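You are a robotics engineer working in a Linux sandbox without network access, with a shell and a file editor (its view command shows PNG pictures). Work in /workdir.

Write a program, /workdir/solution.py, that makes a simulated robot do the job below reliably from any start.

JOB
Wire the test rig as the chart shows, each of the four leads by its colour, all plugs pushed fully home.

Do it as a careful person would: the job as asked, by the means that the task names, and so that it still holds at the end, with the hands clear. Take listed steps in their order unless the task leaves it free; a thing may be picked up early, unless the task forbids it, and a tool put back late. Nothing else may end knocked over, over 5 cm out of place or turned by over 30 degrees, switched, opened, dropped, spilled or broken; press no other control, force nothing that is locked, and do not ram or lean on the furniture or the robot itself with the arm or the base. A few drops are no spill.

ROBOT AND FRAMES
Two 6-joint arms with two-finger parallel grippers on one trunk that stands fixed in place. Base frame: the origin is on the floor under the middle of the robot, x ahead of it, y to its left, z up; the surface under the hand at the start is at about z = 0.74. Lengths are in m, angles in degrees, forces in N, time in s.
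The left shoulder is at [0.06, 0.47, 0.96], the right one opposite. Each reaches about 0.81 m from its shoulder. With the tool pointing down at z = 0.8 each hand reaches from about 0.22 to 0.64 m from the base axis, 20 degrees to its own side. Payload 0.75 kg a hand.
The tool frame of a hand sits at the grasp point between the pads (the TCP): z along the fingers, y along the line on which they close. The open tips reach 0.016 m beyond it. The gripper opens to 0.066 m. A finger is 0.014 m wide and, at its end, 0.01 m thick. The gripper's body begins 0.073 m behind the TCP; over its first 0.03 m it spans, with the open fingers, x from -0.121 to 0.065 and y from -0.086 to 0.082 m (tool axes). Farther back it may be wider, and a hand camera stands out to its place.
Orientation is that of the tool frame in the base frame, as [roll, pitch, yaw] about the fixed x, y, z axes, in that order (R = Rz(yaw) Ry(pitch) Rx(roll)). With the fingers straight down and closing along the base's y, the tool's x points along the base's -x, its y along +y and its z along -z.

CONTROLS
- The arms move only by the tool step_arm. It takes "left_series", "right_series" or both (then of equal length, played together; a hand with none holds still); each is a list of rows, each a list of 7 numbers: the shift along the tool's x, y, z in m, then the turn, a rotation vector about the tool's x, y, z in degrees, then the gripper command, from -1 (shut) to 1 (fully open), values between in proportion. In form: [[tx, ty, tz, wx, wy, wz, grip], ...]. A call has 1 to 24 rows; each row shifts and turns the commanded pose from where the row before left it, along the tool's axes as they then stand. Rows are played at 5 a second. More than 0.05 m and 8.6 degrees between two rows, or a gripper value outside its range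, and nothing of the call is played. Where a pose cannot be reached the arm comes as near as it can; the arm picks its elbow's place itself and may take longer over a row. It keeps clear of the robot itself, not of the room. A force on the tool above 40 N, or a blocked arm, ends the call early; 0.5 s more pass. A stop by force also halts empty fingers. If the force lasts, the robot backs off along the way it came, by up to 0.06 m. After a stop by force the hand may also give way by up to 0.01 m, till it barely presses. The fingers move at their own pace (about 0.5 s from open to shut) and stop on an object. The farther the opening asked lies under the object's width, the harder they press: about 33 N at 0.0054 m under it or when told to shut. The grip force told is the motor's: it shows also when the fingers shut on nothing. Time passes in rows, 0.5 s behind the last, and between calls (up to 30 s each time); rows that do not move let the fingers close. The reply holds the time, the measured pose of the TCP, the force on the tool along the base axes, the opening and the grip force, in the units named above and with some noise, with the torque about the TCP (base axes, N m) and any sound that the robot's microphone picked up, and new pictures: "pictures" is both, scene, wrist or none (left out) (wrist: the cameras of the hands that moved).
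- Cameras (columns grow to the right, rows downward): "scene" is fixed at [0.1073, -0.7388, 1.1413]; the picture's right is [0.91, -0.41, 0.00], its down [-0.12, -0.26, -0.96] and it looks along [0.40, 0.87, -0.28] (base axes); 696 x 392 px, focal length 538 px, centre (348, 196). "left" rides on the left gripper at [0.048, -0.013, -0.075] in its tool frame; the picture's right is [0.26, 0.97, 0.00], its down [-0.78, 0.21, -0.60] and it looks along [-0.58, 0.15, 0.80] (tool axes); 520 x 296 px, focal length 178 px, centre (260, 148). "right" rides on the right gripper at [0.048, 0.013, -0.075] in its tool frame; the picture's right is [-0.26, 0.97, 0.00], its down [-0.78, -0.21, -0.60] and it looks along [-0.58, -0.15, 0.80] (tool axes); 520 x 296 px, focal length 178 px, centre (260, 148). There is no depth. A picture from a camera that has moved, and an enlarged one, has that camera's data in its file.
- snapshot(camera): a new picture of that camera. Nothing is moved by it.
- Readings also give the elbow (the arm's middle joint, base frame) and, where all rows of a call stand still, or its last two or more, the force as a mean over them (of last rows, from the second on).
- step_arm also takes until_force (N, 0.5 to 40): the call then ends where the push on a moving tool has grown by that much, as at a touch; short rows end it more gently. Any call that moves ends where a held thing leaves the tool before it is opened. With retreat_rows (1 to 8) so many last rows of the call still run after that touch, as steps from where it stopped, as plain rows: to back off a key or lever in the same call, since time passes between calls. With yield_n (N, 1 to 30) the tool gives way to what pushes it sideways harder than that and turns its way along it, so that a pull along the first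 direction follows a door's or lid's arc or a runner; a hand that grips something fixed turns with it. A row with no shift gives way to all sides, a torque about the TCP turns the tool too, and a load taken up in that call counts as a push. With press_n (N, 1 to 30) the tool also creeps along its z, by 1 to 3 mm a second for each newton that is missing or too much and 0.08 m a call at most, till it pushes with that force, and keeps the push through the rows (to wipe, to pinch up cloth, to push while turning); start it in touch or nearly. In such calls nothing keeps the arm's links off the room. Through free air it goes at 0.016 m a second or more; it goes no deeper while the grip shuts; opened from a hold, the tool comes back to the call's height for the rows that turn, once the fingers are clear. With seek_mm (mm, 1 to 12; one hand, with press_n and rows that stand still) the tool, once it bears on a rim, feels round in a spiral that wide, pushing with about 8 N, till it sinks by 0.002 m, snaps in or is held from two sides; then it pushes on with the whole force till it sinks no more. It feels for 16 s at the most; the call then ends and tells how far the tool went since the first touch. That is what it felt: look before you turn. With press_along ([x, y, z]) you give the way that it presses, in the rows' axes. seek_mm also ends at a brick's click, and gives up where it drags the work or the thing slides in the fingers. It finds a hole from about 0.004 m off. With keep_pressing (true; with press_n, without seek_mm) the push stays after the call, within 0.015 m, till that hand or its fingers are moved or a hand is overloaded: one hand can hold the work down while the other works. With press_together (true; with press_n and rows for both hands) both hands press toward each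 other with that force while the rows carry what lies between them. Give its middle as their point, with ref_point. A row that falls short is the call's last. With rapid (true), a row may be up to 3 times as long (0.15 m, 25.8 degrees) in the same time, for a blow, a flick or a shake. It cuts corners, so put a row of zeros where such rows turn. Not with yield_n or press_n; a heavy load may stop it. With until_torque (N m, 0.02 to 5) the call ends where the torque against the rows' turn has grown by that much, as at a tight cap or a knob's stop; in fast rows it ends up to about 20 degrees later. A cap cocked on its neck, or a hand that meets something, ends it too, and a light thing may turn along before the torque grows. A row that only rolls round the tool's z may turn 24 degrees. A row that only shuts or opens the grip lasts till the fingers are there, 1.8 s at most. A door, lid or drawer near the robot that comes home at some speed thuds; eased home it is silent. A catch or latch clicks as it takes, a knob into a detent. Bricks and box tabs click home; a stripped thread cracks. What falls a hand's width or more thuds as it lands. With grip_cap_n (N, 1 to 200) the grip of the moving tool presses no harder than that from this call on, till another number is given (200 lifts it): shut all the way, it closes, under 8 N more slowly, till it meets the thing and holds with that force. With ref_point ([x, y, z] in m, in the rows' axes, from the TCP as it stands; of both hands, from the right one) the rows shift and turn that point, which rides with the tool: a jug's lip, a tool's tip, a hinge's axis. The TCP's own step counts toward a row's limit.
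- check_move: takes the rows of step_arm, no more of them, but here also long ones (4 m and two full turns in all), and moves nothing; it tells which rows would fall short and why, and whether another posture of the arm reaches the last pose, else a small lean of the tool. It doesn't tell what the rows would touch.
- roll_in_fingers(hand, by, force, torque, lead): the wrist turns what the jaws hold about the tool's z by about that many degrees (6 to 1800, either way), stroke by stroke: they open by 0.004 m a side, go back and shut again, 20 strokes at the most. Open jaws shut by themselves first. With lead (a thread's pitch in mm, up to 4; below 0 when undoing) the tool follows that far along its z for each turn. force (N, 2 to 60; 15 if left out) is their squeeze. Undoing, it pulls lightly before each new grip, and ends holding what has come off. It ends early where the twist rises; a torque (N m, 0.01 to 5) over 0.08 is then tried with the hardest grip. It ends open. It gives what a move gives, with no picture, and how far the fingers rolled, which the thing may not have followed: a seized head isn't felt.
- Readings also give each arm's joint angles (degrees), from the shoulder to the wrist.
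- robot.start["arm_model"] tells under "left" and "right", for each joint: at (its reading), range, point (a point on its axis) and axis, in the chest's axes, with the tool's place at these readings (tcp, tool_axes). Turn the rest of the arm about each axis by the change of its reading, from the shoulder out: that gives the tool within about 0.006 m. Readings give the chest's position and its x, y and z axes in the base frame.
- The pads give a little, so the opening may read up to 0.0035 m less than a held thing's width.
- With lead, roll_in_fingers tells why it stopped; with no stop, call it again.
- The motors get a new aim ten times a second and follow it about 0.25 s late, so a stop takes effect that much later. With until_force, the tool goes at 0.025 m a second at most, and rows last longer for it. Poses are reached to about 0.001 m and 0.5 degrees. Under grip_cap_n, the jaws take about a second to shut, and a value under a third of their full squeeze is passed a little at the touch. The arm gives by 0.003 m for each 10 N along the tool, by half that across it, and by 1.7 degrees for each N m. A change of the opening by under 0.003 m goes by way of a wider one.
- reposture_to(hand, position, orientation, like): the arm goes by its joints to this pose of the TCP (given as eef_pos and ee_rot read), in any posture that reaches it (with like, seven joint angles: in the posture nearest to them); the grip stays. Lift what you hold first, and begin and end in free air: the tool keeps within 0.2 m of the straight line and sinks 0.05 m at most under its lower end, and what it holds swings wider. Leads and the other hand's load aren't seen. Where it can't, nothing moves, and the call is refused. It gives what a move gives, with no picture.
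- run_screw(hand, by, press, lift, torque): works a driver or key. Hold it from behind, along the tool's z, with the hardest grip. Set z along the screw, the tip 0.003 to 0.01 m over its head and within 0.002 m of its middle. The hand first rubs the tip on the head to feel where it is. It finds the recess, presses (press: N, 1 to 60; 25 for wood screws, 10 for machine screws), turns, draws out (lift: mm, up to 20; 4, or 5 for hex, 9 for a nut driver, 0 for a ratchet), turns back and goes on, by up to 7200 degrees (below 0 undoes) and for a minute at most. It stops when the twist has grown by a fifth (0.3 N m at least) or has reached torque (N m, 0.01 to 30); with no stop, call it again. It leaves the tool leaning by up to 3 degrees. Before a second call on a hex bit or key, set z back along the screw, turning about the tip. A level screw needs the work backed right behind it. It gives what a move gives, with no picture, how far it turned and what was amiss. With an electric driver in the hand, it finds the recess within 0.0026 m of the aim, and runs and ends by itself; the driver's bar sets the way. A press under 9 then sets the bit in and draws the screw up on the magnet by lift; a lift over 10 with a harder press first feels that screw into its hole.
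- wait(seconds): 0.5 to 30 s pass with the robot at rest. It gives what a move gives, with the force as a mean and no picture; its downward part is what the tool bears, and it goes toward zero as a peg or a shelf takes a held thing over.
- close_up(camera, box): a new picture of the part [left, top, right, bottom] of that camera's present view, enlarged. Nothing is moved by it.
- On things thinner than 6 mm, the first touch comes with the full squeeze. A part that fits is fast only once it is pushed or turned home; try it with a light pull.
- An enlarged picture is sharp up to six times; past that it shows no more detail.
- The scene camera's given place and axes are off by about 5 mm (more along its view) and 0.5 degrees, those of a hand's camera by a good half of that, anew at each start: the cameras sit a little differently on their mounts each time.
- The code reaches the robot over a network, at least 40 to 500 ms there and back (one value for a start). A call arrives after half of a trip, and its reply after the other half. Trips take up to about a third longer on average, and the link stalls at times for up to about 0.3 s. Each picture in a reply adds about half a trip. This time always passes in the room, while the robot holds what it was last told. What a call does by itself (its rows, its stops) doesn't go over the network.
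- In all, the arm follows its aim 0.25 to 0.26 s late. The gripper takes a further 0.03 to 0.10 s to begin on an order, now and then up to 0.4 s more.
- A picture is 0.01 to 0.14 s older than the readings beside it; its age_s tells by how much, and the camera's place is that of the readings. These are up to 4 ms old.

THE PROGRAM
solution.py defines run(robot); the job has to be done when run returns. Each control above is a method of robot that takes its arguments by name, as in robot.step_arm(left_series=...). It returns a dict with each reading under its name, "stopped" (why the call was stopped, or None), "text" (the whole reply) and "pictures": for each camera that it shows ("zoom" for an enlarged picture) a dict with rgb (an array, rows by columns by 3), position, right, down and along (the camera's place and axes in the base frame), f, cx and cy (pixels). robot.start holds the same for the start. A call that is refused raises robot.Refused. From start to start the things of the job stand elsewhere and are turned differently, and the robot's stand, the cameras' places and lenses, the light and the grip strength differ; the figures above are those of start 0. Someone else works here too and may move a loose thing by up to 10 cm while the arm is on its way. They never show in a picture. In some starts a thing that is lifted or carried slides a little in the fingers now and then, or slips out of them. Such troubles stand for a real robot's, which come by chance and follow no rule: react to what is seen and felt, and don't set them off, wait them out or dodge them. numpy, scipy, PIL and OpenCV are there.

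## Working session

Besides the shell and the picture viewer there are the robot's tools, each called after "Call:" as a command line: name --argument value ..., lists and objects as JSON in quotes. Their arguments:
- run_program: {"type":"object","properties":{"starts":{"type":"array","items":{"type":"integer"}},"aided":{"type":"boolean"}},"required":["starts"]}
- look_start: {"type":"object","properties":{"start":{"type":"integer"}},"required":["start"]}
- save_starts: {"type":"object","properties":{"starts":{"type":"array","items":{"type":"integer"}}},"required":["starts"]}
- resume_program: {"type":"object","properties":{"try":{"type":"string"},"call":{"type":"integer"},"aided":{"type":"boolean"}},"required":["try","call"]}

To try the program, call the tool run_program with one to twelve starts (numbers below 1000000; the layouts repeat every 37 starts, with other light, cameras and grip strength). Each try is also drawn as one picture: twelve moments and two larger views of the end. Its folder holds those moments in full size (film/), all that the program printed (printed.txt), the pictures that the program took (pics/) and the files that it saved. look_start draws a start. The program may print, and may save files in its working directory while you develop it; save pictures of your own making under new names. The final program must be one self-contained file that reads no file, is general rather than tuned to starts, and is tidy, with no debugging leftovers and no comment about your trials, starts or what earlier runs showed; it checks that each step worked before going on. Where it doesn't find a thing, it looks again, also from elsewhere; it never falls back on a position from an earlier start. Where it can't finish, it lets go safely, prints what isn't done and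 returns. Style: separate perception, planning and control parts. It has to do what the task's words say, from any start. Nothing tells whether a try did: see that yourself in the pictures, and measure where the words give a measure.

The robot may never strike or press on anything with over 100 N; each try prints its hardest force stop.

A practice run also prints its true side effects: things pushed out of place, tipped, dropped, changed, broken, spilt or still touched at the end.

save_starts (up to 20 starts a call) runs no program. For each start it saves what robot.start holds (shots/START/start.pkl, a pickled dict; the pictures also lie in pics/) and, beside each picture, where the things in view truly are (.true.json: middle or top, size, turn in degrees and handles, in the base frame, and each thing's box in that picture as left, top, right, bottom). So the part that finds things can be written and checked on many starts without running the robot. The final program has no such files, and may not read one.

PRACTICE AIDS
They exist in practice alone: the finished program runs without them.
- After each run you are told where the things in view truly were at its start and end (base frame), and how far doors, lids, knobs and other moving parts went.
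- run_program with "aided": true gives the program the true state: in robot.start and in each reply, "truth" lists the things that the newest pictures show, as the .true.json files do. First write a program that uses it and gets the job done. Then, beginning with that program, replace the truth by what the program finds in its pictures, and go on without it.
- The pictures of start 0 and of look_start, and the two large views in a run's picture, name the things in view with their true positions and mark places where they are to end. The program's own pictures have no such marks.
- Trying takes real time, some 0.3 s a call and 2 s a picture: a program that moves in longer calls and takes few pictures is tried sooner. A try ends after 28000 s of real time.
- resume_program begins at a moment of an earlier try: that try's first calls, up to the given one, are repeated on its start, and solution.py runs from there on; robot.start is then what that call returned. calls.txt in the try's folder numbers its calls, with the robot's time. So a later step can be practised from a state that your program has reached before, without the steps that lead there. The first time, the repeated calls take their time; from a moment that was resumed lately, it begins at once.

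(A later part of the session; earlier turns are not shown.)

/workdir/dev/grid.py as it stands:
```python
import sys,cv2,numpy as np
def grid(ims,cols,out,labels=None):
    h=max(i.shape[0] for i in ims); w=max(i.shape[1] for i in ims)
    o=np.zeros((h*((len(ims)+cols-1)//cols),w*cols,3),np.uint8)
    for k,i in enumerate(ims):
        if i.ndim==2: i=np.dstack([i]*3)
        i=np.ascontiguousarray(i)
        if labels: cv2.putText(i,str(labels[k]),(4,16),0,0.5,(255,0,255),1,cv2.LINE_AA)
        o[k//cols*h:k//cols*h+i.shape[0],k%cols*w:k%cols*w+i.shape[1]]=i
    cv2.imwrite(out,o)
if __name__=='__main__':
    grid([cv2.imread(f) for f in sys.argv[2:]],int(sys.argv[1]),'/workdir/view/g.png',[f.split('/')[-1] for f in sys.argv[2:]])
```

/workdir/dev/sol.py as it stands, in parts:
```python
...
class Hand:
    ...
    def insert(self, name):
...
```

```bash
cd /workdir; cat dev/src/e_plugs.py; cat dev/ov.py; ls runs/037_start245/ov | head -80
```

```text
# ======================================================================================
# Perception: loose plugs on the mat
# ======================================================================================

# `room` is the free width of mat to the left and right of the place where a plug is gripped,
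# and `room_ahead` pairs distances ahead of that place with the room there.
# `cable` lists short pieces of its cable, each described like a plug. `under` tells by colour
# how far back other leads lie across that cable. A plug is `fouled` if a lead lies at its nose.
Plug = namedtuple("Plug", "colour kind pose score room room_ahead cable under fouled",
                  defaults=(1.0, (0.02, 0.02), (), (), {}, False))
GRIPPED = np.array([-23, -7])
SURE = 0.9


def ramp(values, low, high):
    return np.clip((values - low) / (high - low), 0, 1)


def laid(x, y, yaw, kind):
    return flat(x, y, SHAPES[kind].height / 2 * MM, yaw)


def bench_places(picture, camera, height):
    """Where each pixel's ray meets the level plane at this height, and how far away that is."""
    columns, rows = np.meshgrid(*(np.arange(n) + 0.5 for n in picture.size))
    rays = np.dstack([(np.dstack([columns, rows]) - picture.centre) / picture.focal, np.ones_like(rows)])
    rays = rays @ camera[:3, :3].T
    depth = (camera[2, 3] - height) / np.maximum(-rays[..., 2], 1e-3)
    return camera[:3, 3] + rays * depth[..., None], depth


def mat_colour(picture, camera):
    """The mat's colour where it shows in front of the devices, or None."""
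    places = bench_places(picture, camera, 0)[0]
    x, y = places[..., 0], places[..., 1]
    chosen = (picture.hidden == 0) & (x > -0.25) & (x < -0.01) & (y > -0.33) & (y < 0.28)
    return np.median(picture.rgb[chosen], 0) if chosen.mean() > 0.05 else None


def colour_maps(picture):
    """How much of each lead's colour, and of the mat's, each pixel shows; NaN where the bench is hidden."""
    rgb = cv2.GaussianBlur(picture.rgb, (0, 0), 0.7) / MAT.astype(np.float32)
    green = rgb[..., 1]
    plain = (np.abs(rgb / (green[..., None] + 0.02) - 1).max(-1) < 0.1) & (green > 0.4) & (picture.hidden == 0)
    sums = cv2.resize(np.dstack([rgb, np.ones_like(green)]) * plain[..., None], None, fx=0.125, fy=0.125,
                      interpolation=cv2.INTER_AREA)
    sums = cv2.resize(cv2.GaussianBlur(sums, (0, 0), picture.focal / 150), green.shape[::-1]) + 0.01
    red, green, blue = np.moveaxis(rgb / (sums[..., :3] / sums[..., 3:]), -1, 0)
    warm, grey = red - green, np.minimum(red, blue) - green
    yellow = (green - blue) / np.maximum(warm, 0.1)
    maps = {"red": ramp(warm, 0.2, 0.7) * ramp(yellow, 0.3, 0.15) * ramp(green, 1.1, 0.9),
            "orange": ramp(warm, 0.15, 0.55) * ramp(yellow, 0.15, 0.3),
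            "white": ramp(grey, 0.03, 0.11) * ramp(green, 0.7, 0.95),
            "black": ramp(green - 3 * np.clip(grey, 0, 0.04), 0.62, 0.38) * ramp(warm, 0.35, 0.2),
            "mat": plain}
    return {colour: np.where(picture.hidden > 0, np.nan, values).astype(np.float32) for colour, values in maps.items()}


def plug_pattern(kind):
    """Points in and beside a plug, and their weights: above zero where its colour belongs."""
    length, width, _, _, nose, _, _ = SHAPES[kind]
    along, half = np.linspace(-length + 2, -2.5, 6), width / 2
    groups = [(grid(along, [1.3 - half, half - 1.3]), 0.3), (grid(-length - np.arange(3, 18, 3), [0]), 0.15),
              (grid(along, [-half - 1.7, half + 1.7]), -0.3), (grid(-length - np.array([2.5, 6]), [-5, 5]), -0.1),
              (grid([2], [1 - half, half - 1]), -0.07), (grid([nose - 1, nose + 4], [0]), -0.08)]
    return (np.concatenate([points for points, _ in groups]) * MM,
            np.concatenate([np.full(len(points), weight / len(points)) for points, weight in groups]))


def plug_scores(picture, values, kind, poses):
    """How well a plug at each of these poses in the camera's frame explains a colour map, from -1 to 1."""
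    points, weights = plug_pattern(kind)
    rise = np.where(weights < 0, 0.35 * SHAPES[kind].height * MM, 0)
    seen = [sample(values, picture.project(np.c_[points, sign * rise] @ poses[:, :3, :3].transpose(0, 2, 1)
                                           + poses[:, None, :3, 3]), np.nan) for sign in (-1, 1)]
    return np.nan_to_num(2 * np.fmin(*seen) - 1) @ weights


def thick_spots(picture, values, camera):
    """Places on the bench where a colour lies thicker than a cable, the thickest first."""
    xs, ys = np.arange(-0.4, 0.07, 0.0015), np.arange(-0.5, 0.45, 0.0015)
    places = grid(xs, ys, [4 * MM])
    local = carry(inverse(camera), places)
    steep = np.linalg.norm(local, axis=1) < 2.6 * camera[2, 3]
    top = (np.nan_to_num(sample(values, picture.project(local))) * steep).reshape(len(xs), len(ys))
    thick = cv2.GaussianBlur(top, (0, 0), 2.0)
    thick = np.where(thick > 0.6, thick - cv2.GaussianBlur(top, (0, 0), 9.0), 0)
    spots = []
    while len(spots) < 12 and thick.max() > 0.25:
        row, column = np.unravel_index(thick.argmax(), thick.shape)
        spots.append(np.array([xs[row], ys[column]]))
        cv2.circle(thick, (int(column), int(row)), 12, 0, -1)
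    return spots


def fit_loose(picture, values, camera, colour, kind, spot):
    """The best plug of this kind round a spot."""
    to_camera, middle = inverse(camera), middle_of(kind)
    poses = np.array([to_camera @ laid(*spot, yaw, kind) for yaw in np.arange(0, 360, 10) * DEG])
    shifts = np.array([frame(shift) for shift in grid(np.arange(-12, 13, 2) * MM, np.arange(-4.5, 5, 1.5) * MM, [0])])
    poses = (poses[:, None] @ shifts @ inverse(middle)).reshape(-1, 4, 4)
    scores = plug_scores(picture, values, kind, poses)
    pose, share = poses[scores.argmax()], 0
    if scores.max() > 0.4:
        reach, model = MM / pose[2, 3], plug_model(kind, TINTS[colour])
        poses = np.array([pose @ frame(shift) for shift in grid(np.arange(-9, 4.1, 0.75) * MM, [-MM, 0, MM], [0])])
        pose = poses[edge_scores(picture, poses, model(picture, pose), max(1, 0.6 * reach * picture.focal)).argmax()]
        pose, share, _, _ = fit_pose(picture, model, pose @ middle, pose, spread((2, 2, 0.5), (2, 1, 5)),
                                     (2.5 * reach, 1.5 * reach, reach))
    return Plug(colour, kind, camera @ pose, 0.7 * plug_scores(picture, values, kind, pose[None])[0] + 0.3 * share)


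def on_mat(picture, maps, camera, plug):
    angles = np.arange(0, 360, 10) * DEG
    ring = np.c_[32 * np.cos(angles) - 12, 20 * np.sin(angles), 0 * angles] * MM
    seen = sample(maps["mat"], picture.project(carry(inverse(camera) @ plug.pose, ring)), np.nan)
    return np.nansum(seen) > 0.55 * np.isfinite(seen).sum()


def room_beside(picture, maps, camera, plug, stretch):
    """How far the mat is free of leads on either side of a stretch (mm) of a plug's axis.

    What is narrower than a cable, such as the plug's own shadow, does not count.
    """
    pose, half = inverse(camera) @ plug.pose, SHAPES[plug.kind].width / 2 * MM
    along, widths = np.arange(*stretch, 1.5) * MM, np.arange(0, 0.0225, 0.001)
    body, nose = (picture.outline(carry(pose, solid * (1, 1.3, 1.3)))[:, 0] for solid in PLUG_SOLIDS[plug.kind][:2])
    room = []
    for side in (1, -1):
        pixels = picture.project(carry(pose, grid(along, side * (half + widths), [0])))
        own = inside(body, pixels) | inside(nose, pixels)
        taken = np.max([np.nan_to_num(sample(maps[colour], pixels)) * ~(own & (colour in (plug.colour, "black")))
                        for colour in CHART], 0)
        taken = (taken > 0.7).reshape(len(along), -1)
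        blocked = (taken[:, :-2] & taken[:, 2:]).sum(0) >= 2
        room.append(widths[blocked.argmax()] if blocked.any() else widths[-3])
    return tuple(room)


def follow_cable(picture, maps, camera, plug, most=30):
    """The pieces of a plug's cable that show, from the plug on."""
    def strength(poses):
        points = grid([0], [-1.3 * MM, 0, 1.3 * MM], [0], [1]) @ (inverse(camera) @ poses).swapaxes(-1, -2)
        return np.nan_to_num(sample(maps[plug.colour], picture.project(points[..., :3]))).mean(-1)

    bends = np.arange(-16, 17, 2) * DEG
    steps = np.array([flat(0, 0, 0, bend) @ frame((-0.005, 0, 0)) for bend in bends])
    arcs = np.array([np.linalg.matrix_power(steps, count) for count in (1, 2, 3, 4)])
    pose, pieces, unseen = laid(*spine(plug, SLEEVE * MM)[0, :2], heading(plug.pose), "cable"), [], 0
    while unseen < 5 and len(pieces) < most:
        pose = pose @ steps[(strength(pose @ arcs).mean(0) - 0.4 * np.abs(bends)).argmax()]
        unseen = 0 if strength(pose) > 0.45 else unseen + 1
        if not unseen:
            piece = Plug(plug.colour, "cable", pose @ inverse(middle_of("cable")))
            pieces.append(piece._replace(room=room_beside(picture, maps, camera, piece, GRIPPED)))
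    return pieces


def trace_lead(picture, camera, name):
    """The pieces of the lead that comes out of a socket, from its loose end on."""
    x, y, _ = camera[:3, 3] + (socket_pose(name) - camera)[:3, 3] * camera[2, 3] / (camera[2, 3] - SOCKET_Z * MM)
    seated_end = Plug(COLOUR_OF[name], "cable", laid(x, y, 0, "cable"))
    pieces = follow_cable(picture, colour_maps(picture), camera, seated_end, 120)
    about_turn = flat(-SHAPES["cable"].length * MM, 0, 0, np.pi)
    return [piece._replace(pose=piece.pose @ about_turn, room=piece.room[::-1]) for piece in reversed(pieces)]


def leads_across(picture, maps, camera, plug):
    """How far back from a plug's shoulder each other lead first lies over it or its cable."""
    course = np.array([plug.pose[:3, 3]] + [spine(part)[6] for part in [plug, *plug.cable]])
    points = np.linspace(course[:-1], course[1:], 16, axis=1)
    pixels = picture.project(carry(inverse(camera), points))
    hidden = sample(maps[plug.colour], pixels, np.nan) < 0.3
    covered = {colour: points[hidden & (sample(maps[colour], pixels) > 0.6)] for colour in CHART}
    return {colour: np.linalg.norm(places[0] - course[0]) for colour, places in covered.items() if len(places) > 2}


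def with_surroundings(picture, maps, camera, plug):
    def room(*stretch):
        return room_beside(picture, maps, camera, plug, stretch)

    plug = plug._replace(room=room(*GRIPPED), room_ahead=[(k * MM, room(*(GRIPPED + k))) for k in range(6, 37, 6)],
                         cable=follow_cable(picture, maps, camera, plug),
                         fouled=min(room(GRIPPED[1], SHAPES[plug.kind].nose + 4)) < 0.0015)
    return plug._replace(under=leads_across(picture, maps, camera, plug))


def find_plugs(picture, camera, names, near=None):
    """Sightings of the plugs for these sockets, on the mat or `near` a plug, the surest first.

    Poses are in the rig's frame. One plug may be listed as both of its lead's kinds.
    """
    def plausible(plug):
        if near:
            return plug.score > 0.55 and np.linalg.norm(spine(plug) - spine(near), axis=1).max() < 0.02
        return plug.score > SURE or plug.score > 0.62 and on_mat(picture, maps, camera, plug)

    plugs, maps = [], colour_maps(picture)
    found = [fit_loose(picture, maps[colour], camera, colour, kind, spot)
             for colour, kind in sorted({(COLOUR_OF[name], SOCKETS[name].kind) for name in names})
             for spot in thick_spots(picture, maps[colour], camera)]
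    for plug in sorted(found, key=lambda plug: -plug.score):
        if plausible(plug) and all(apart(plug, other) > 0.008 for other in plugs if other[:2] == plug[:2]):
            plugs.append(with_surroundings(picture, maps, camera, plug))
    return plugs


def likeliest(sightings, names):
    """The choice of sightings that best accounts for the plugs of these sockets."""
    plugs = []
    for colour, ends in CHART.items():
        options = [[None] + [plug for plug in sightings if plug[:2] == (colour, SOCKETS[name].kind)]
                   for name in ends if name in names]
        choices = [[plug for plug in choice if plug] for choice in product(*options)]
        plugs += max((choice for choice in choices if len(choice) < 2 or apart(*choice) > 0.008),
                     key=lambda choice: sum(plug.score - 0.55 for plug in choice))
    return plugs


def in_view(picture, camera, plug):
    points = np.c_[plug_pattern(plug.kind)[0], np.zeros(len(plug_pattern(plug.kind)[1]))]
    return picture.shows(picture.project(carry(inverse(camera) @ plug.pose, points))).mean() > 0.9


def spine(plug, tail=0.0):
    """Points along a plug's axis from back to front, with so much of its cable taken as straight."""
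    return carry(plug.pose, grid(np.linspace(-SHAPES[plug.kind].length * MM - tail, 0, 12), [0], [0]))


def apart(plug, other, tail=0.0):
    """The least distance from a plug's axis to that of another and its tail."""
    return np.linalg.norm(spine(plug)[:, None] - spine(other, tail), axis=-1).min()


def alike(plug, other):
    return plug[:2] == other[:2] and np.linalg.norm(spine(plug) - spine(other), axis=1).max() < 0.012
"""ov.py RUNGLOB first last [tag] [cols]"""
import sys,glob,cv2; sys.path.insert(0,'/workdir/dev'); from grid import grid
d=glob.glob(f'/workdir/runs/{sys.argv[1]}')[0]; a,b=int(sys.argv[2]),int(sys.argv[3]); tag=sys.argv[4] if len(sys.argv)>4 else ''
fs=[f for f in sorted(glob.glob(d+'/ov/*.jpg')) if a<=int(f.split('/')[-1][:4])<=b and any(t in f.split('/')[-1] for t in tag.split(','))]
print(len(fs)); grid([cv2.resize(cv2.imread(f),(520,296)) for f in fs[:24]],int(sys.argv[5]) if len(sys.argv)>5 else 4,'/workdir/view/g.png')
0003_001fit_rig.jpg
0004_002find.jpg
0006_003fit_rig.jpg
0007_004find.jpg
0009_005fit_rig.jpg
0010_006find.jpg
0012_007fit_rig.jpg
0013_008find.jpg
0025_009fit_rig.jpg
0026_010fit_held.jpg
0031_011fit_rig.jpg
0032_012fit_held.jpg
0045_013fit_rig.jpg
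0046_014fit_rig.jpg
0047_015find.jpg
0049_016fit_rig.jpg
0050_017find.jpg
0063_018fit_rig.jpg
0064_019fit_held.jpg
0069_020fit_rig.jpg
0070_021fit_held.jpg
0070_022fit_held.jpg
0087_023fit_rig.jpg
0088_024fit_rig.jpg
0089_025find.jpg
0091_026fit_rig.jpg
0092_027find.jpg
0106_028fit_rig.jpg
0107_029fit_held.jpg
0111_030fit_rig.jpg
0112_031fit_held.jpg
0125_032fit_rig.jpg
0126_033fit_rig.jpg
0127_034find.jpg
0129_035fit_rig.jpg
0130_036find.jpg
0145_037fit_rig.jpg
0146_038fit_held.jpg
0146_039fit_held.jpg
0150_040fit_rig.jpg
0151_041fit_held.jpg
0151_042fit_held.jpg
0168_043fit_rig.jpg
0169_044fit_rig.jpg
0170_045find.jpg
0172_046fit_rig.jpg
0172_047fit_rig.jpg
0173_048find.jpg
0175_049fit_rig.jpg
0176_050fit_rig.jpg
0177_051find.jpg
0179_052fit_rig.jpg
0180_053fit_rig.jpg
0181_054find.jpg
0183_055fit_rig.jpg
0184_056fit_rig.jpg
0185_057find.jpg
0187_058fit_rig.jpg
0188_059fit_rig.jpg
0189_060find.jpg
0192_061fit_rig.jpg
0193_062find.jpg
0195_063fit_rig.jpg
0196_064find.jpg
0210_065fit_rig.jpg
0211_066fit_held.jpg
0216_067fit_rig.jpg
0217_068fit_held.jpg
0235_069fit_rig.jpg
0236_070find.jpg
0239_071fit_rig.jpg
0240_072find.jpg
0243_073fit_rig.jpg
0244_074find.jpg
0246_075fit_rig.jpg
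0246_076fit_rig.jpg
0247_077find.jpg
0249_078fit_rig.jpg
0250_079fit_rig.jpg
0251_080find.jpg
```

```bash
cd /workdir; python dev/ov.py 037_start245 150 182 find,fit_rig 3; grep -n "loc" runs/037_start245/trace.txt | head -60 | cut -c1-220
```

```text
13
7:c3    loc 0.84 251 f178 [-2.3 -3.6  7.1 -0.8  1.3  1.6]
13:c6    loc 0.82 386 f178 [ 2.3 -0.   4.2 -0.6  0.9 -0.6]
19:c9    loc 0.83 442 f178 [ 1.8 -0.9 -1.8 -0.3  0.   0. ]
26:c12    loc 0.99 127 f178 [-4.1  0.  -2.8  0.8  1.  -0.1]
47:c25    loc 0.98 172 f178 [-2.2  0.1 -5.2  0.6 -0.2  0.1]
56:c31    loc 0.99 142 f178 [-0.4  0.1 -1.2  0.1 -0.2 -0.1]
78:c45    loc 0.77 334 f178 [ 0.7  0.1  1.5 -0.2  0.3 -0.2]
79:c46    loc 0.95 414 f357 [ 1.8  0.6  0.2 -0.4  0.3 -0.2]
86:c49    loc 0.91 255 f178 [ 0.5  1.5  0.2 -0.1  0.5 -0.1]
108:c63    loc 0.95 109 f178 [-1.4 -0.9 -2.   0.3 -0.   0.1]
117:c69    loc 0.95 117 f178 [-0.1 -0.6 -0.5  0.1 -0.3  0.1]
144:c87    loc 0.74 292 f178 [ 0.3  0.2  1.6 -0.5  0.3 -0.1]
145:c88    loc 0.93 381 f357 [ 1.4  0.6  0.5 -0.4  0.3 -0.3]
152:c91    loc 0.87 219 f178 [-0.1  0.5  0.7 -0.2  0.7 -0.2]
175:c106    loc 0.99 204 f178 [ 0.1  0.1 -1.2  0.   0.2 -0. ]
183:c111    loc 0.98 151 f178 [-0.6 -0.2 -0.8 -0.1  0.  -0.2]
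205:c125    loc 0.69 332 f178 [ 0.9  0.6  0.8 -0.7  0.1  0. ]
206:c126    loc 0.92 464 f357 [ 1.4  0.6  0.5 -0.5  0.1 -0.2]
213:c129    loc 0.88 269 f178 [ 0.9  1.6  0.6 -0.4  0.4 -0.2]
237:c145    loc 0.97 175 f178 [ 0.2 -0.1 -0.8 -0.1  0.4 -0.2]
246:c150    loc 0.95 176 f178 [-0.8 -0.2 -0.8 -0.  -0.  -0.1]
273:c168    loc 0.74 355 f178 [ 0.6  0.2  1.  -0.5  0.  -0. ]
274:c169    loc 0.87 441 f357 [ 1.   0.5  0.6 -0.4  0.  -0.1]
281:c172    loc 0.00 0 f178 [-0.  0. -0. -0. -0.  0.]
282:c172    loc 0.00 0 f178 [-0. -0. -0. -0. -0.  0.]
289:c175    loc 0.73 148 f178 [-0.2  0.1  1.   0.1  0.2 -0.2]
290:c176    loc 0.77 156 f357 [-0.3  0.1 -0.3  0.   0.  -0.1]
297:c179    loc 0.75 318 f178 [ 0.9  0.6  1.3 -0.5  0.2  0.1]
298:c180    loc 0.79 343 f357 [ 1.   0.8 -0.3 -0.4  0.  -0.1]
305:c183    loc 0.78 460 f178 [ 0.5  0.2  1.7 -0.3  0.4 -0.1]
306:c184    loc 0.85 530 f357 [ 0.4  0.7  0.9 -0.4  0.2 -0.1]
313:c187    loc 0.79 534 f178 [ 0.9 -0.5  1.6 -0.2  0.2 -0. ]
314:c188    loc 0.86 548 f357 [ 0.4  0.1  1.5 -0.3  0.1 -0.1]
322:c192    loc 0.84 103 f178 [ 7.   1.6 -3.8 -0.8 -1.4  1.6]
329:c195    loc 0.94 229 f178 [-11.4   2.7   4.9  -0.3  -0.5  -0.2]
352:c210    loc 0.98 170 f178 [-0.1 -0.6  0.   0.   0.2  0.2]
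361:c216    loc 0.98 164 f178 [ 0.5  0.3  0.5  0.1 -0.   0. ]
388:c235    loc 0.81 205 f178 [-0.6 -0.9  0.6  0.1 -0.3 -0.3]
396:c239    loc 0.96 135 f178 [-0.1 -0.1  0.5 -0.4  0.5 -0.1]
403:c243    loc 0.81 364 f178 [ 0.4  0.1  1.2 -0.2  0.1  0. ]
410:c246    loc 0.00 0 f178 [ 0.  0. -0. -0.  0.  0.]
411:c246    loc 0.00 0 f178 [ 0.  0. -0. -0.  0. -0.]
418:c249    loc 0.73 149 f178 [-0.2  0.2  0.9  0.1  0.2 -0.1]
419:c250    loc 0.76 153 f357 [-0.2  0.1 -0.3  0.1  0.  -0.1]
426:c253    loc 0.73 313 f178 [ 0.8  0.5  0.9 -0.1  0.4 -0. ]
427:c254    loc 0.79 344 f357 [ 1.1  0.8 -0.4 -0.2  0.2 -0.1]
434:c257    loc 0.80 467 f178 [ 0.7  0.1  1.4 -0.2  0.4 -0.1]
441:c260    loc 0.82 550 f178 [ 0.9 -0.3  1.7 -0.2  0.3 -0. ]
449:c264    loc 0.79 95 f178 [-0.2 -0.1 -0.7  0.  -0.1  0.1]
450:c265    loc 0.76 79 f357 [ 0.  -0.  -0.6 -0.1 -0.2  0.1]
458:c269    loc 0.74 368 f178 [-1.4 -0.5 -1.  -0.1  0.3 -0.1]
459:c270    loc 0.80 300 f357 [-1.9 -0.3 -2.2 -0.2 -0.2 -0.2]
466:c274    loc 0.77 469 f178 [ 0.6  0.7  1.1 -0.4  0.1 -0.1]
467:c275    loc 0.85 501 f357 [ 0.5  1.3  1.  -0.4  0.1 -0.1]
474:c278    loc 1.00 3 f178 [ 0.  -0.  -0.  -0.1 -0.1  0.1]
475:c278    loc 1.00 3 f178 [ 0.  -0.  -0.  -0.1 -0.1  0.1]
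482:c281    loc 0.75 152 f178 [-0.3  0.1  0.9  0.3  0.2 -0. ]
483:c282    loc 0.76 153 f357 [-0.2  0.1 -0.2  0.2 -0.   0. ]
490:c285    loc 0.74 315 f178 [ 0.7  0.5  1.2 -0.4  0.4 -0.1]
491:c286    loc 0.78 340 f357 [ 0.8  0.6  0.1 -0.4  0.2 -0.3]
```

View /workdir/view/g.png

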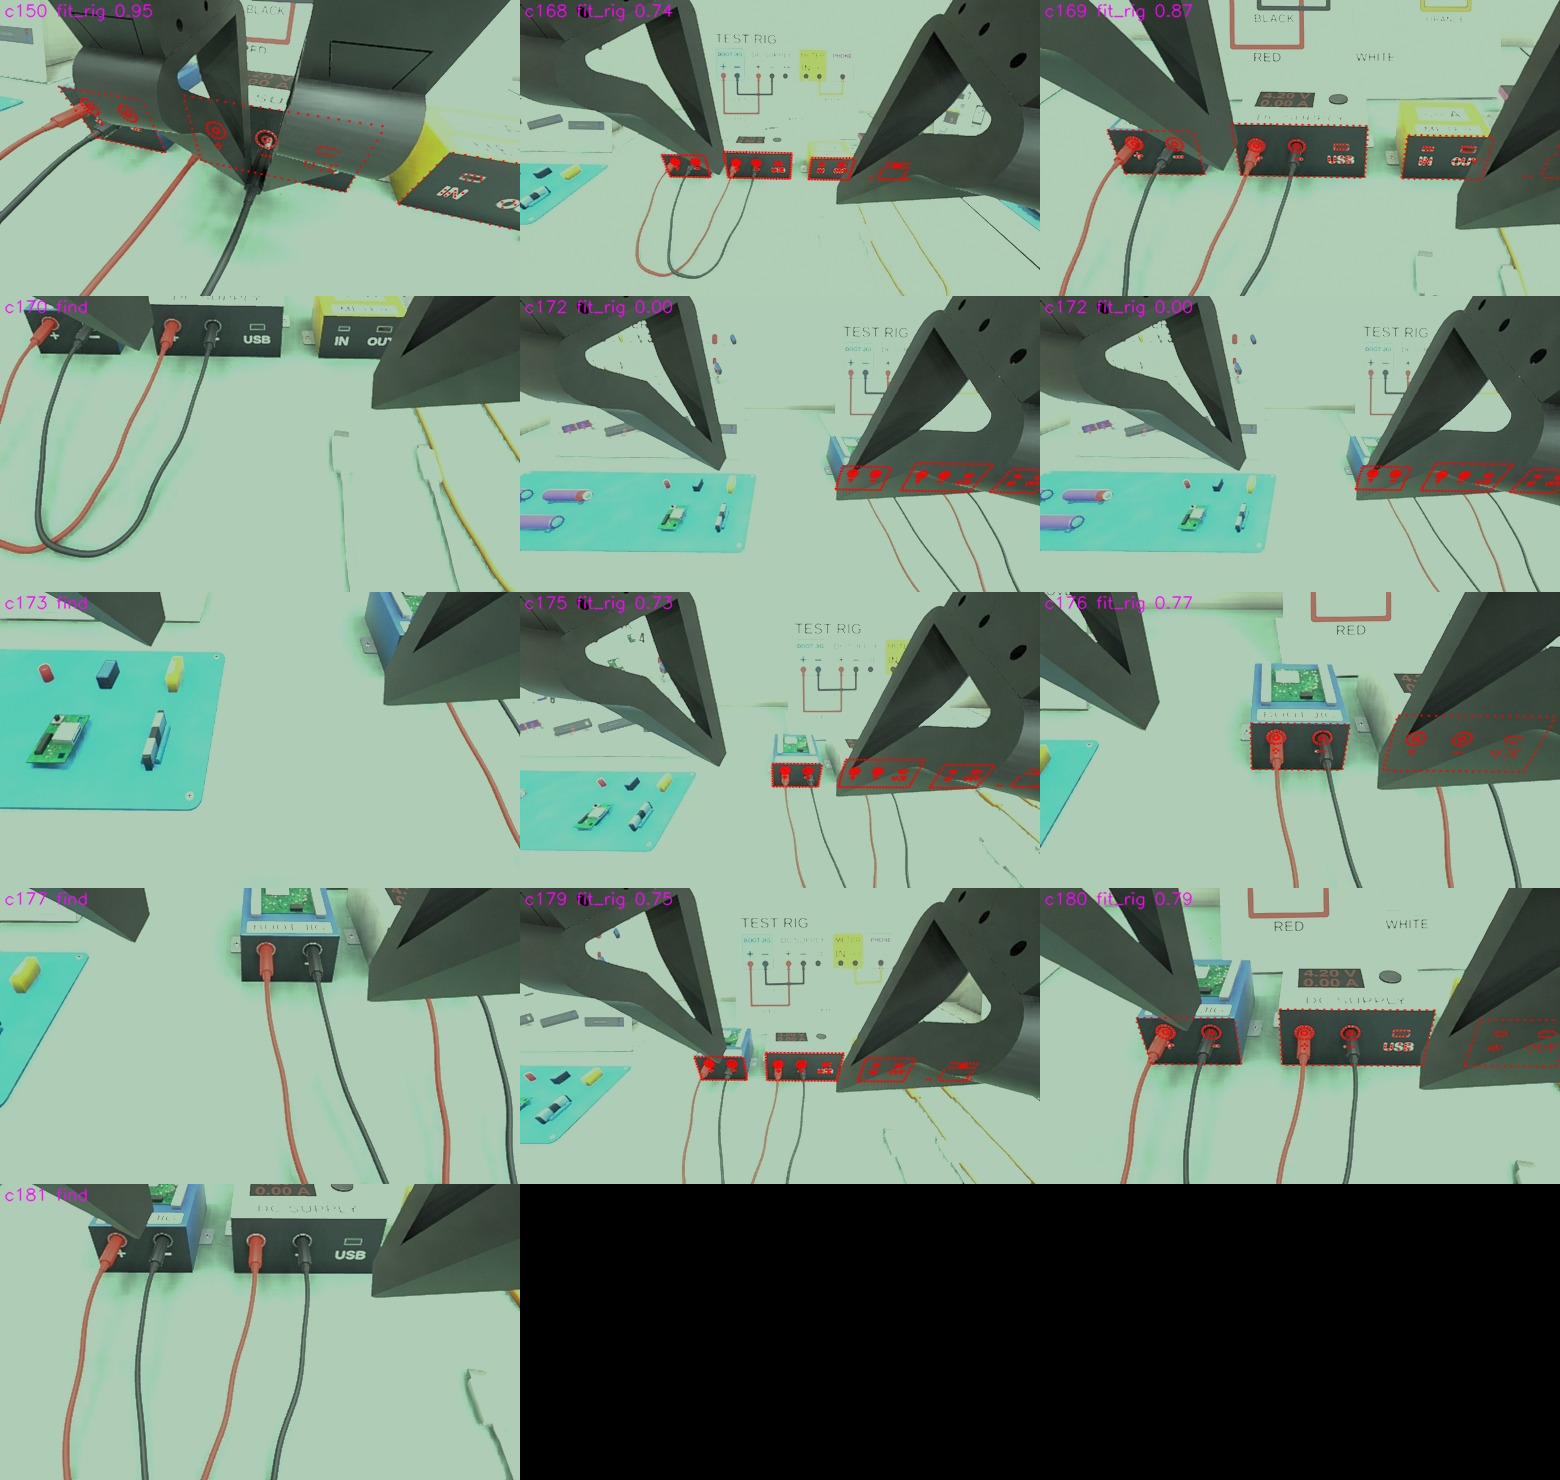

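```bash
cd /workdir; ls runs/037_start245/pics | sed -n '1,10p'; ls runs/037_start245/pics | wc -l; python - <<'E'
import cv2,glob,numpy as np,sys
sys.path.insert(0,'dev')
from grid import grid
fs=sorted(glob.glob('runs/037_start245/pics/*.png'))
print([f.split('/')[-1] for f in fs][:100])
E
grep -n "^MAT\|TINTS" dev/src/*.py | head
```

```text
000_left.json
000_left.png
000_right.json
000_right.png
000_scene.json
000_scene.png
004_left.json
004_left.png
005_zoom.json
005_zoom.png
1020
['000_left.png', '000_right.png', '000_scene.png', '004_left.png', '005_zoom.png', '007_left.png', '009_zoom.png', '011_left.png', '012_zoom.png', '015_left.png', '016_zoom.png', '031_left.png', '032_zoom.png', '038_left.png', '039_zoom.png', '055_left.png', '056_zoom.png', '057_zoom.png', '060_left.png', '061_zoom.png', '077_left.png', '078_zoom.png', '084_left.png', '085_zoom.png', '1000_zoom.png', '1002_right.png', '1003_zoom.png', '1006_left.png', '1007_zoom.png', '1009_left.png', '1010_zoom.png', '1011_zoom.png', '1013_left.png', '1014_zoom.png', '1015_zoom.png', '1017_left.png', '1018_zoom.png', '1019_zoom.png', '1021_left.png', '1022_zoom.png', '1023_zoom.png', '1027_right.png', '1028_zoom.png', '1029_zoom.png', '1032_left.png', '1033_zoom.png', '1034_zoom.png', '1036_left.png', '1037_zoom.png', '1038_zoom.png', '1040_left.png', '1041_zoom.png', '1042_zoom.png', '1044_left.png', '1045_zoom.png', '1046_zoom.png', '1048_left.png', '1049_zoom.png', '1052_right.png', '1053_zoom.png', '106_left.png', '107_zoom.png', '108_zoom.png', '110_left.png', '112_zoom.png', '128_left.png', '129_zoom.png', '134_left.png', '135_zoom.png', '150_left.png', '151_zoom.png', '152_zoom.png', '154_left.png', '155_zoom.png', '172_left.png', '173_zoom.png', '178_left.png', '179_zoom.png', '198_left.png', '199_zoom.png',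 '200_zoom.png', '202_left.png', '203_zoom.png', '206_left.png', '207_zoom.png', '208_zoom.png', '210_left.png', '211_zoom.png', '212_zoom.png', '214_left.png', '215_zoom.png', '216_zoom.png', '219_left.png', '220_zoom.png', '221_zoom.png', '224_right.png', '225_zoom.png', '228_right.png', '229_zoom.png', '244_right.png']
dev/src/b_models.py:120:TINTS = {"red": (-0.8, 0.8, 0), "orange": (-0.6, 0.1, 0.6), "white": (-1, 1.2, -0.6), "black": (0.1, 0.6, 0.1)}
dev/src/b_models.py:121:MAT = np.array([160.0, 195.0, 168.0])
dev/src/d_silhouette.py:47:        covers = [sleeve, nose] if tint == TINTS["white"] and not with_pin else [sleeve]
dev/src/d_silhouette.py:66:        start = poses[edge_scores(picture, poses, plug_model(kind, TINTS[colour], True)(picture, guess), 2.0).argmax()]
dev/src/d_silhouette.py:67:    model = plug_model(kind, ANY if colour == "black" else TINTS[colour], True)
dev/src/d_silhouette.py:75:    outline = plug_model(kind, TINTS[COLOUR_OF[name]])
dev/src/e_plugs.py:105:        reach, model = MM / pose[2, 3], plug_model(kind, TINTS[colour])
```

```bash
cd /workdir; python - <<'E'
import cv2,glob,numpy as np,sys
sys.path.insert(0,'dev')
from grid import grid
d='runs/037_start245/pics/'
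fs=sorted(glob.glob(d+'*.png'),key=lambda f:int(f.split('/')[-1].split('_')[0]))
sel=[f for f in fs if int(f.split('/')[-1].split('_')[0]) in (0,11,12,198,200,224,225,229) or 268<=int(f.split('/')[-1].split('_')[0])<=282]
ims=[]
for f in sel:
    im=cv2.imread(f); print(f, im.shape, np.median(im[-80:].reshape(-1,3),0), (im.min(2)>=250).mean())
    im=cv2.resize(im,(520,296)); cv2.putText(im,f.split('/')[-1],(5,15),0,0.5,(255,0,255),1); ims.append(im)
grid(ims,3,'view/g.png')
E
```

```text
runs/037_start245/pics/000_scene.png (392, 696, 3) [160. 185. 156.] 0.007938951442646024
runs/037_start245/pics/000_left.png (296, 520, 3) [111. 111. 111.] 0.4701533264033264
runs/037_start245/pics/000_right.png (296, 520, 3) [60. 62. 61.] 0.0007276507276507277
runs/037_start245/pics/011_left.png (296, 520, 3) [96. 96. 95.] 0.531633316008316
runs/037_start245/pics/012_zoom.png (296, 520, 3) [101. 106.  97.] 0.6806847713097713
runs/037_start245/pics/198_left.png (296, 520, 3) [88. 90. 89.] 0.5520660083160083
runs/037_start245/pics/200_zoom.png (296, 520, 3) [79. 83. 80.] 0.5482003638253639
runs/037_start245/pics/224_right.png (296, 520, 3) [57. 58. 59.] 0.021946465696465696
runs/037_start245/pics/225_zoom.png (296, 520, 3) [108.  87.  62.] 5.8471933471933475e-05
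runs/037_start245/pics/229_zoom.png (296, 520, 3) [107. 117. 110.] 0.0
runs/037_start245/pics/271_right.png (296, 520, 3) [54. 55. 56.] 0.010648388773388773
runs/037_start245/pics/272_zoom.png (296, 520, 3) [63. 73. 66.] 6.496881496881497e-06
runs/037_start245/pics/275_left.png (296, 520, 3) [76. 80. 77.] 0.4941398128898129
runs/037_start245/pics/276_zoom.png (296, 520, 3) [254. 255. 247.] 0.46750259875259875
runs/037_start245/pics/280_left.png (296, 520, 3) [93. 93. 92.] 0.5569321725571725
runs/037_start245/pics/281_zoom.png (296, 520, 3) [84. 88. 83.] 0.601370841995842
```

View /workdir/view/g.png

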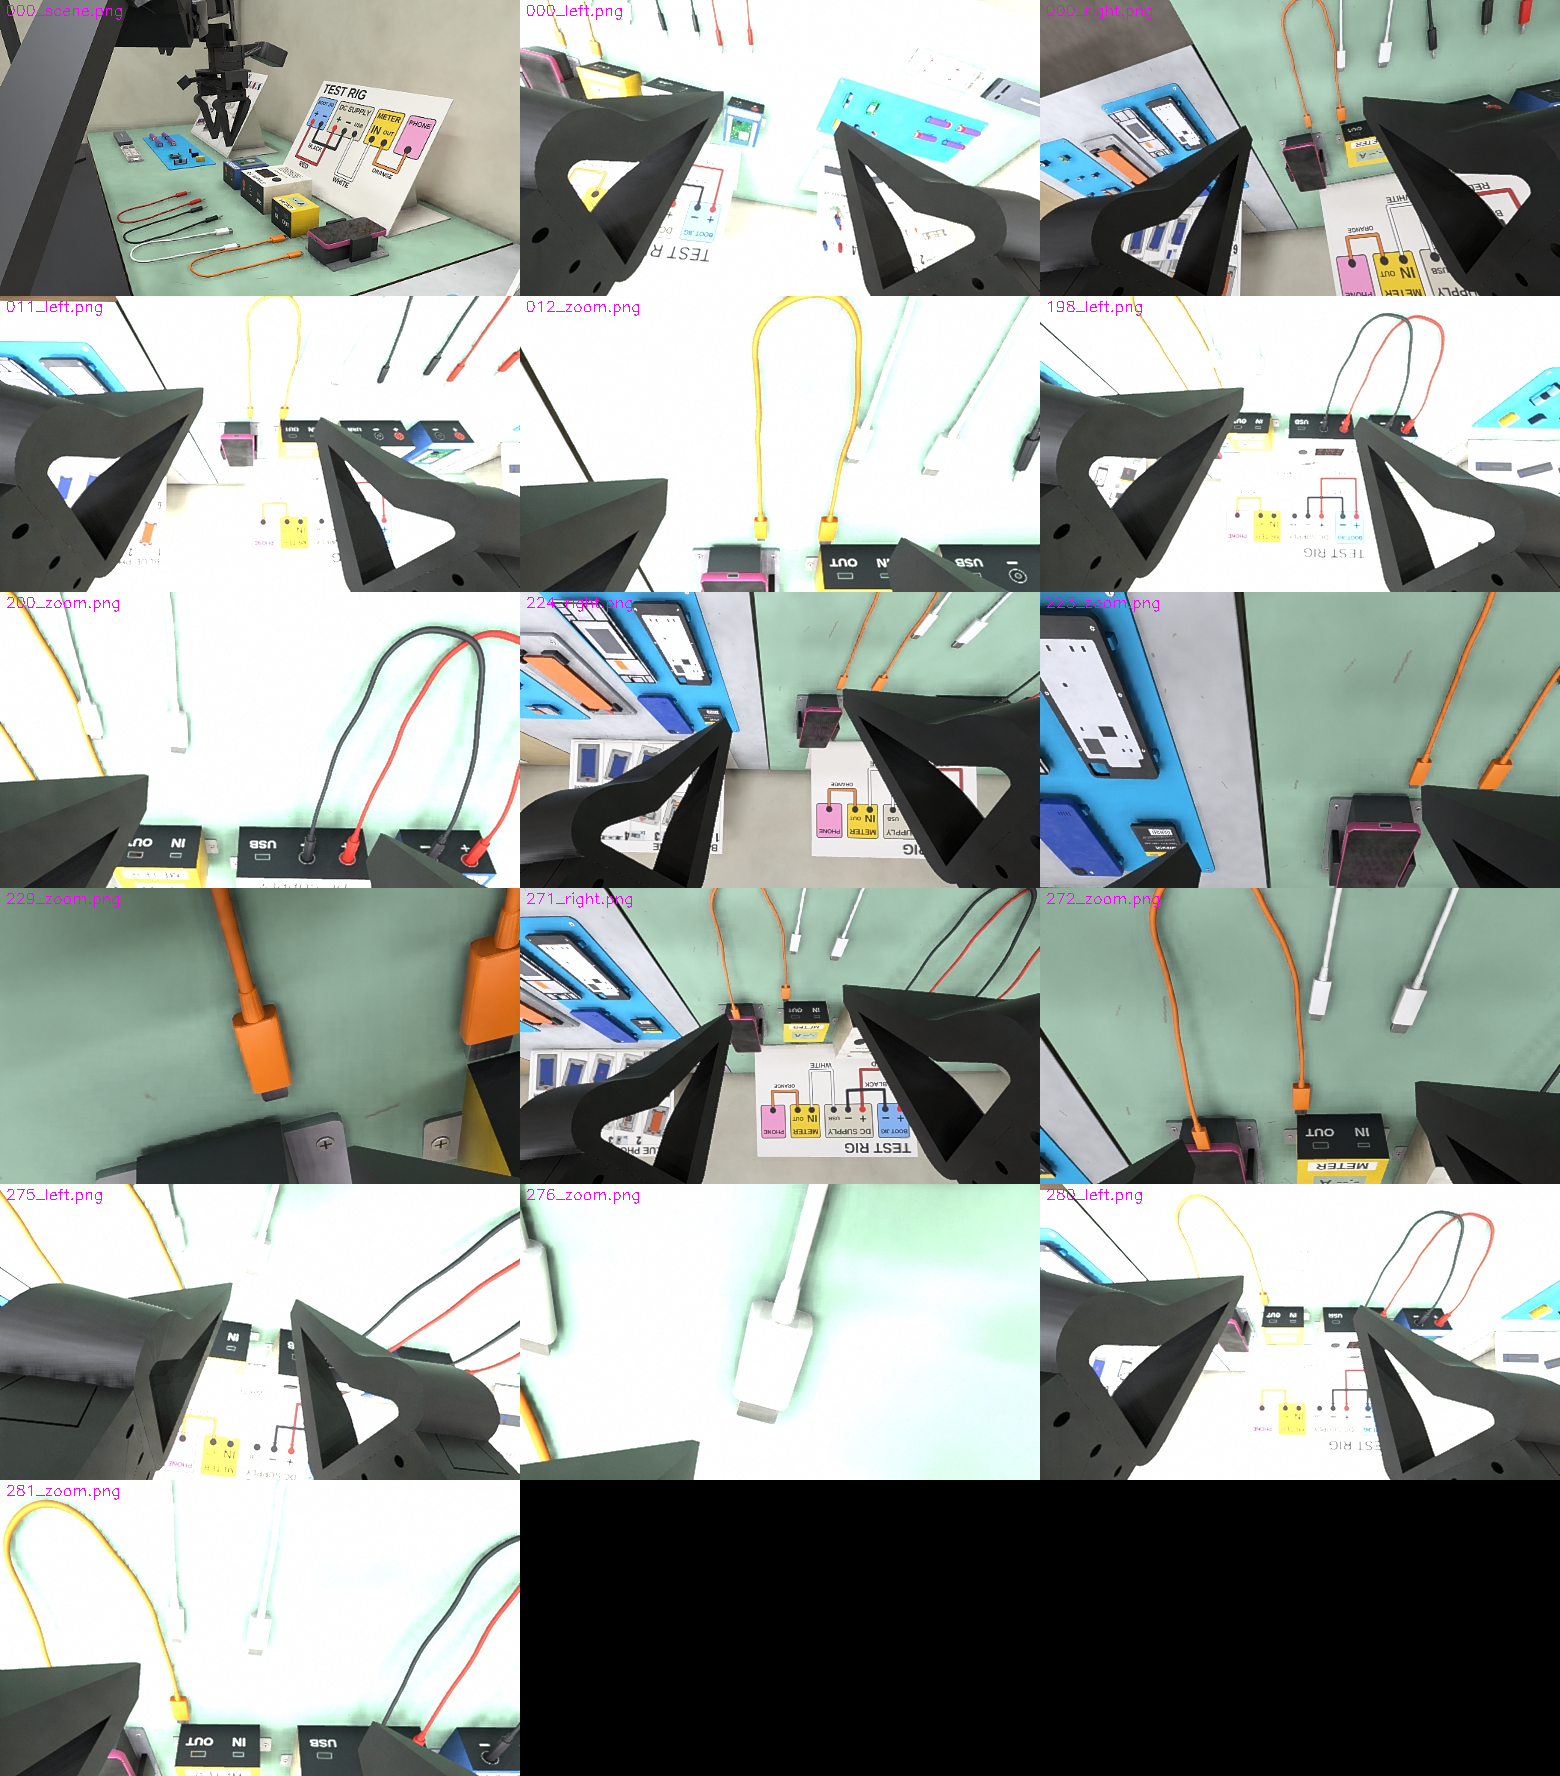

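```bash
cd /workdir; ls shots | tr '\n' ' '; python - <<'E'
import cv2,glob,numpy as np,re
res={}
for d in glob.glob('runs/*/pics')+glob.glob('shots/*/pics'):
    m=re.search(r'start(\d+)|shots/(\d+)',d); s=int(m.group(1) or m.group(2))
    if s in res: continue
    row=[]
    for cam in ('scene','left','right'):
        f=glob.glob(d+f'/000_{cam}.png')
        if not f: break
        im=cv2.imread(f[0]).astype(int)
        row+=[np.percentile(im[...,1],85),(im[...,1]>=252).mean()]
    if len(row)==6: res[s]=row
print(len(res))
for k in (0,2,4):
    o=sorted(res,key=lambda s:res[s][k]+100*res[s][k+1])
    print(k,[(s,int(res[s][k]),round(res[s][k+1],2)) for s in o[:6]],'...',[(s,int(res[s][k]),round(res[s][k+1],2)) for s in o[-10:]])
E
```

```text
0 1 10 11 12 13 14 15 16 17 18 19 2 20 21 22 23 24 25 26 27 28 29 3 30 31 32 33 34 35 36 4 5 6 7 8 9 61
0 [(30, 156, np.float64(0.0)), (235, 161, np.float64(0.0)), (247, 166, np.float64(0.0)), (29, 167, np.float64(0.0)), (28, 170, np.float64(0.0)), (243, 172, np.float64(0.0))] ... [(2, 215, np.float64(0.0)), (246, 215, np.float64(0.01)), (1, 216, np.float64(0.0)), (7, 216, np.float64(0.01)), (230, 214, np.float64(0.05)), (232, 222, np.float64(0.03)), (8, 223, np.float64(0.06)), (36, 225, np.float64(0.05)), (6, 225, np.float64(0.08)), (22, 229, np.float64(0.09))]
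2 [(34, 166, np.float64(0.0)), (235, 170, np.float64(0.0)), (19, 171, np.float64(0.0)), (5, 175, np.float64(0.0)), (247, 175, np.float64(0.0)), (243, 176, np.float64(0.0))] ... [(8, 231, np.float64(0.02)), (6, 226, np.float64(0.08)), (230, 228, np.float64(0.07)), (2, 231, np.float64(0.06)), (0, 233, np.float64(0.09)), (232, 238, np.float64(0.08)), (17, 243, np.float64(0.09)), (246, 252, np.float64(0.17)), (32, 254, np.float64(0.21)), (245, 255, np.float64(0.58))]
4 [(226, 151, np.float64(0.0)), (34, 165, np.float64(0.0)), (7, 170, np.float64(0.0)), (4, 173, np.float64(0.0)), (22, 177, np.float64(0.0)), (23, 180, np.float64(0.0))] ... [(228, 228, np.float64(0.06)), (27, 230, np.float64(0.05)), (238, 229, np.float64(0.06)), (20, 229, np.float64(0.08)), (6, 230, np.float64(0.07)), (8, 230, np.float64(0.08)), (17, 234, np.float64(0.06)), (246, 238, np.float64(0.07)), (1, 241, np.float64(0.1)), (244, 254, np.float64(0.2))]
```

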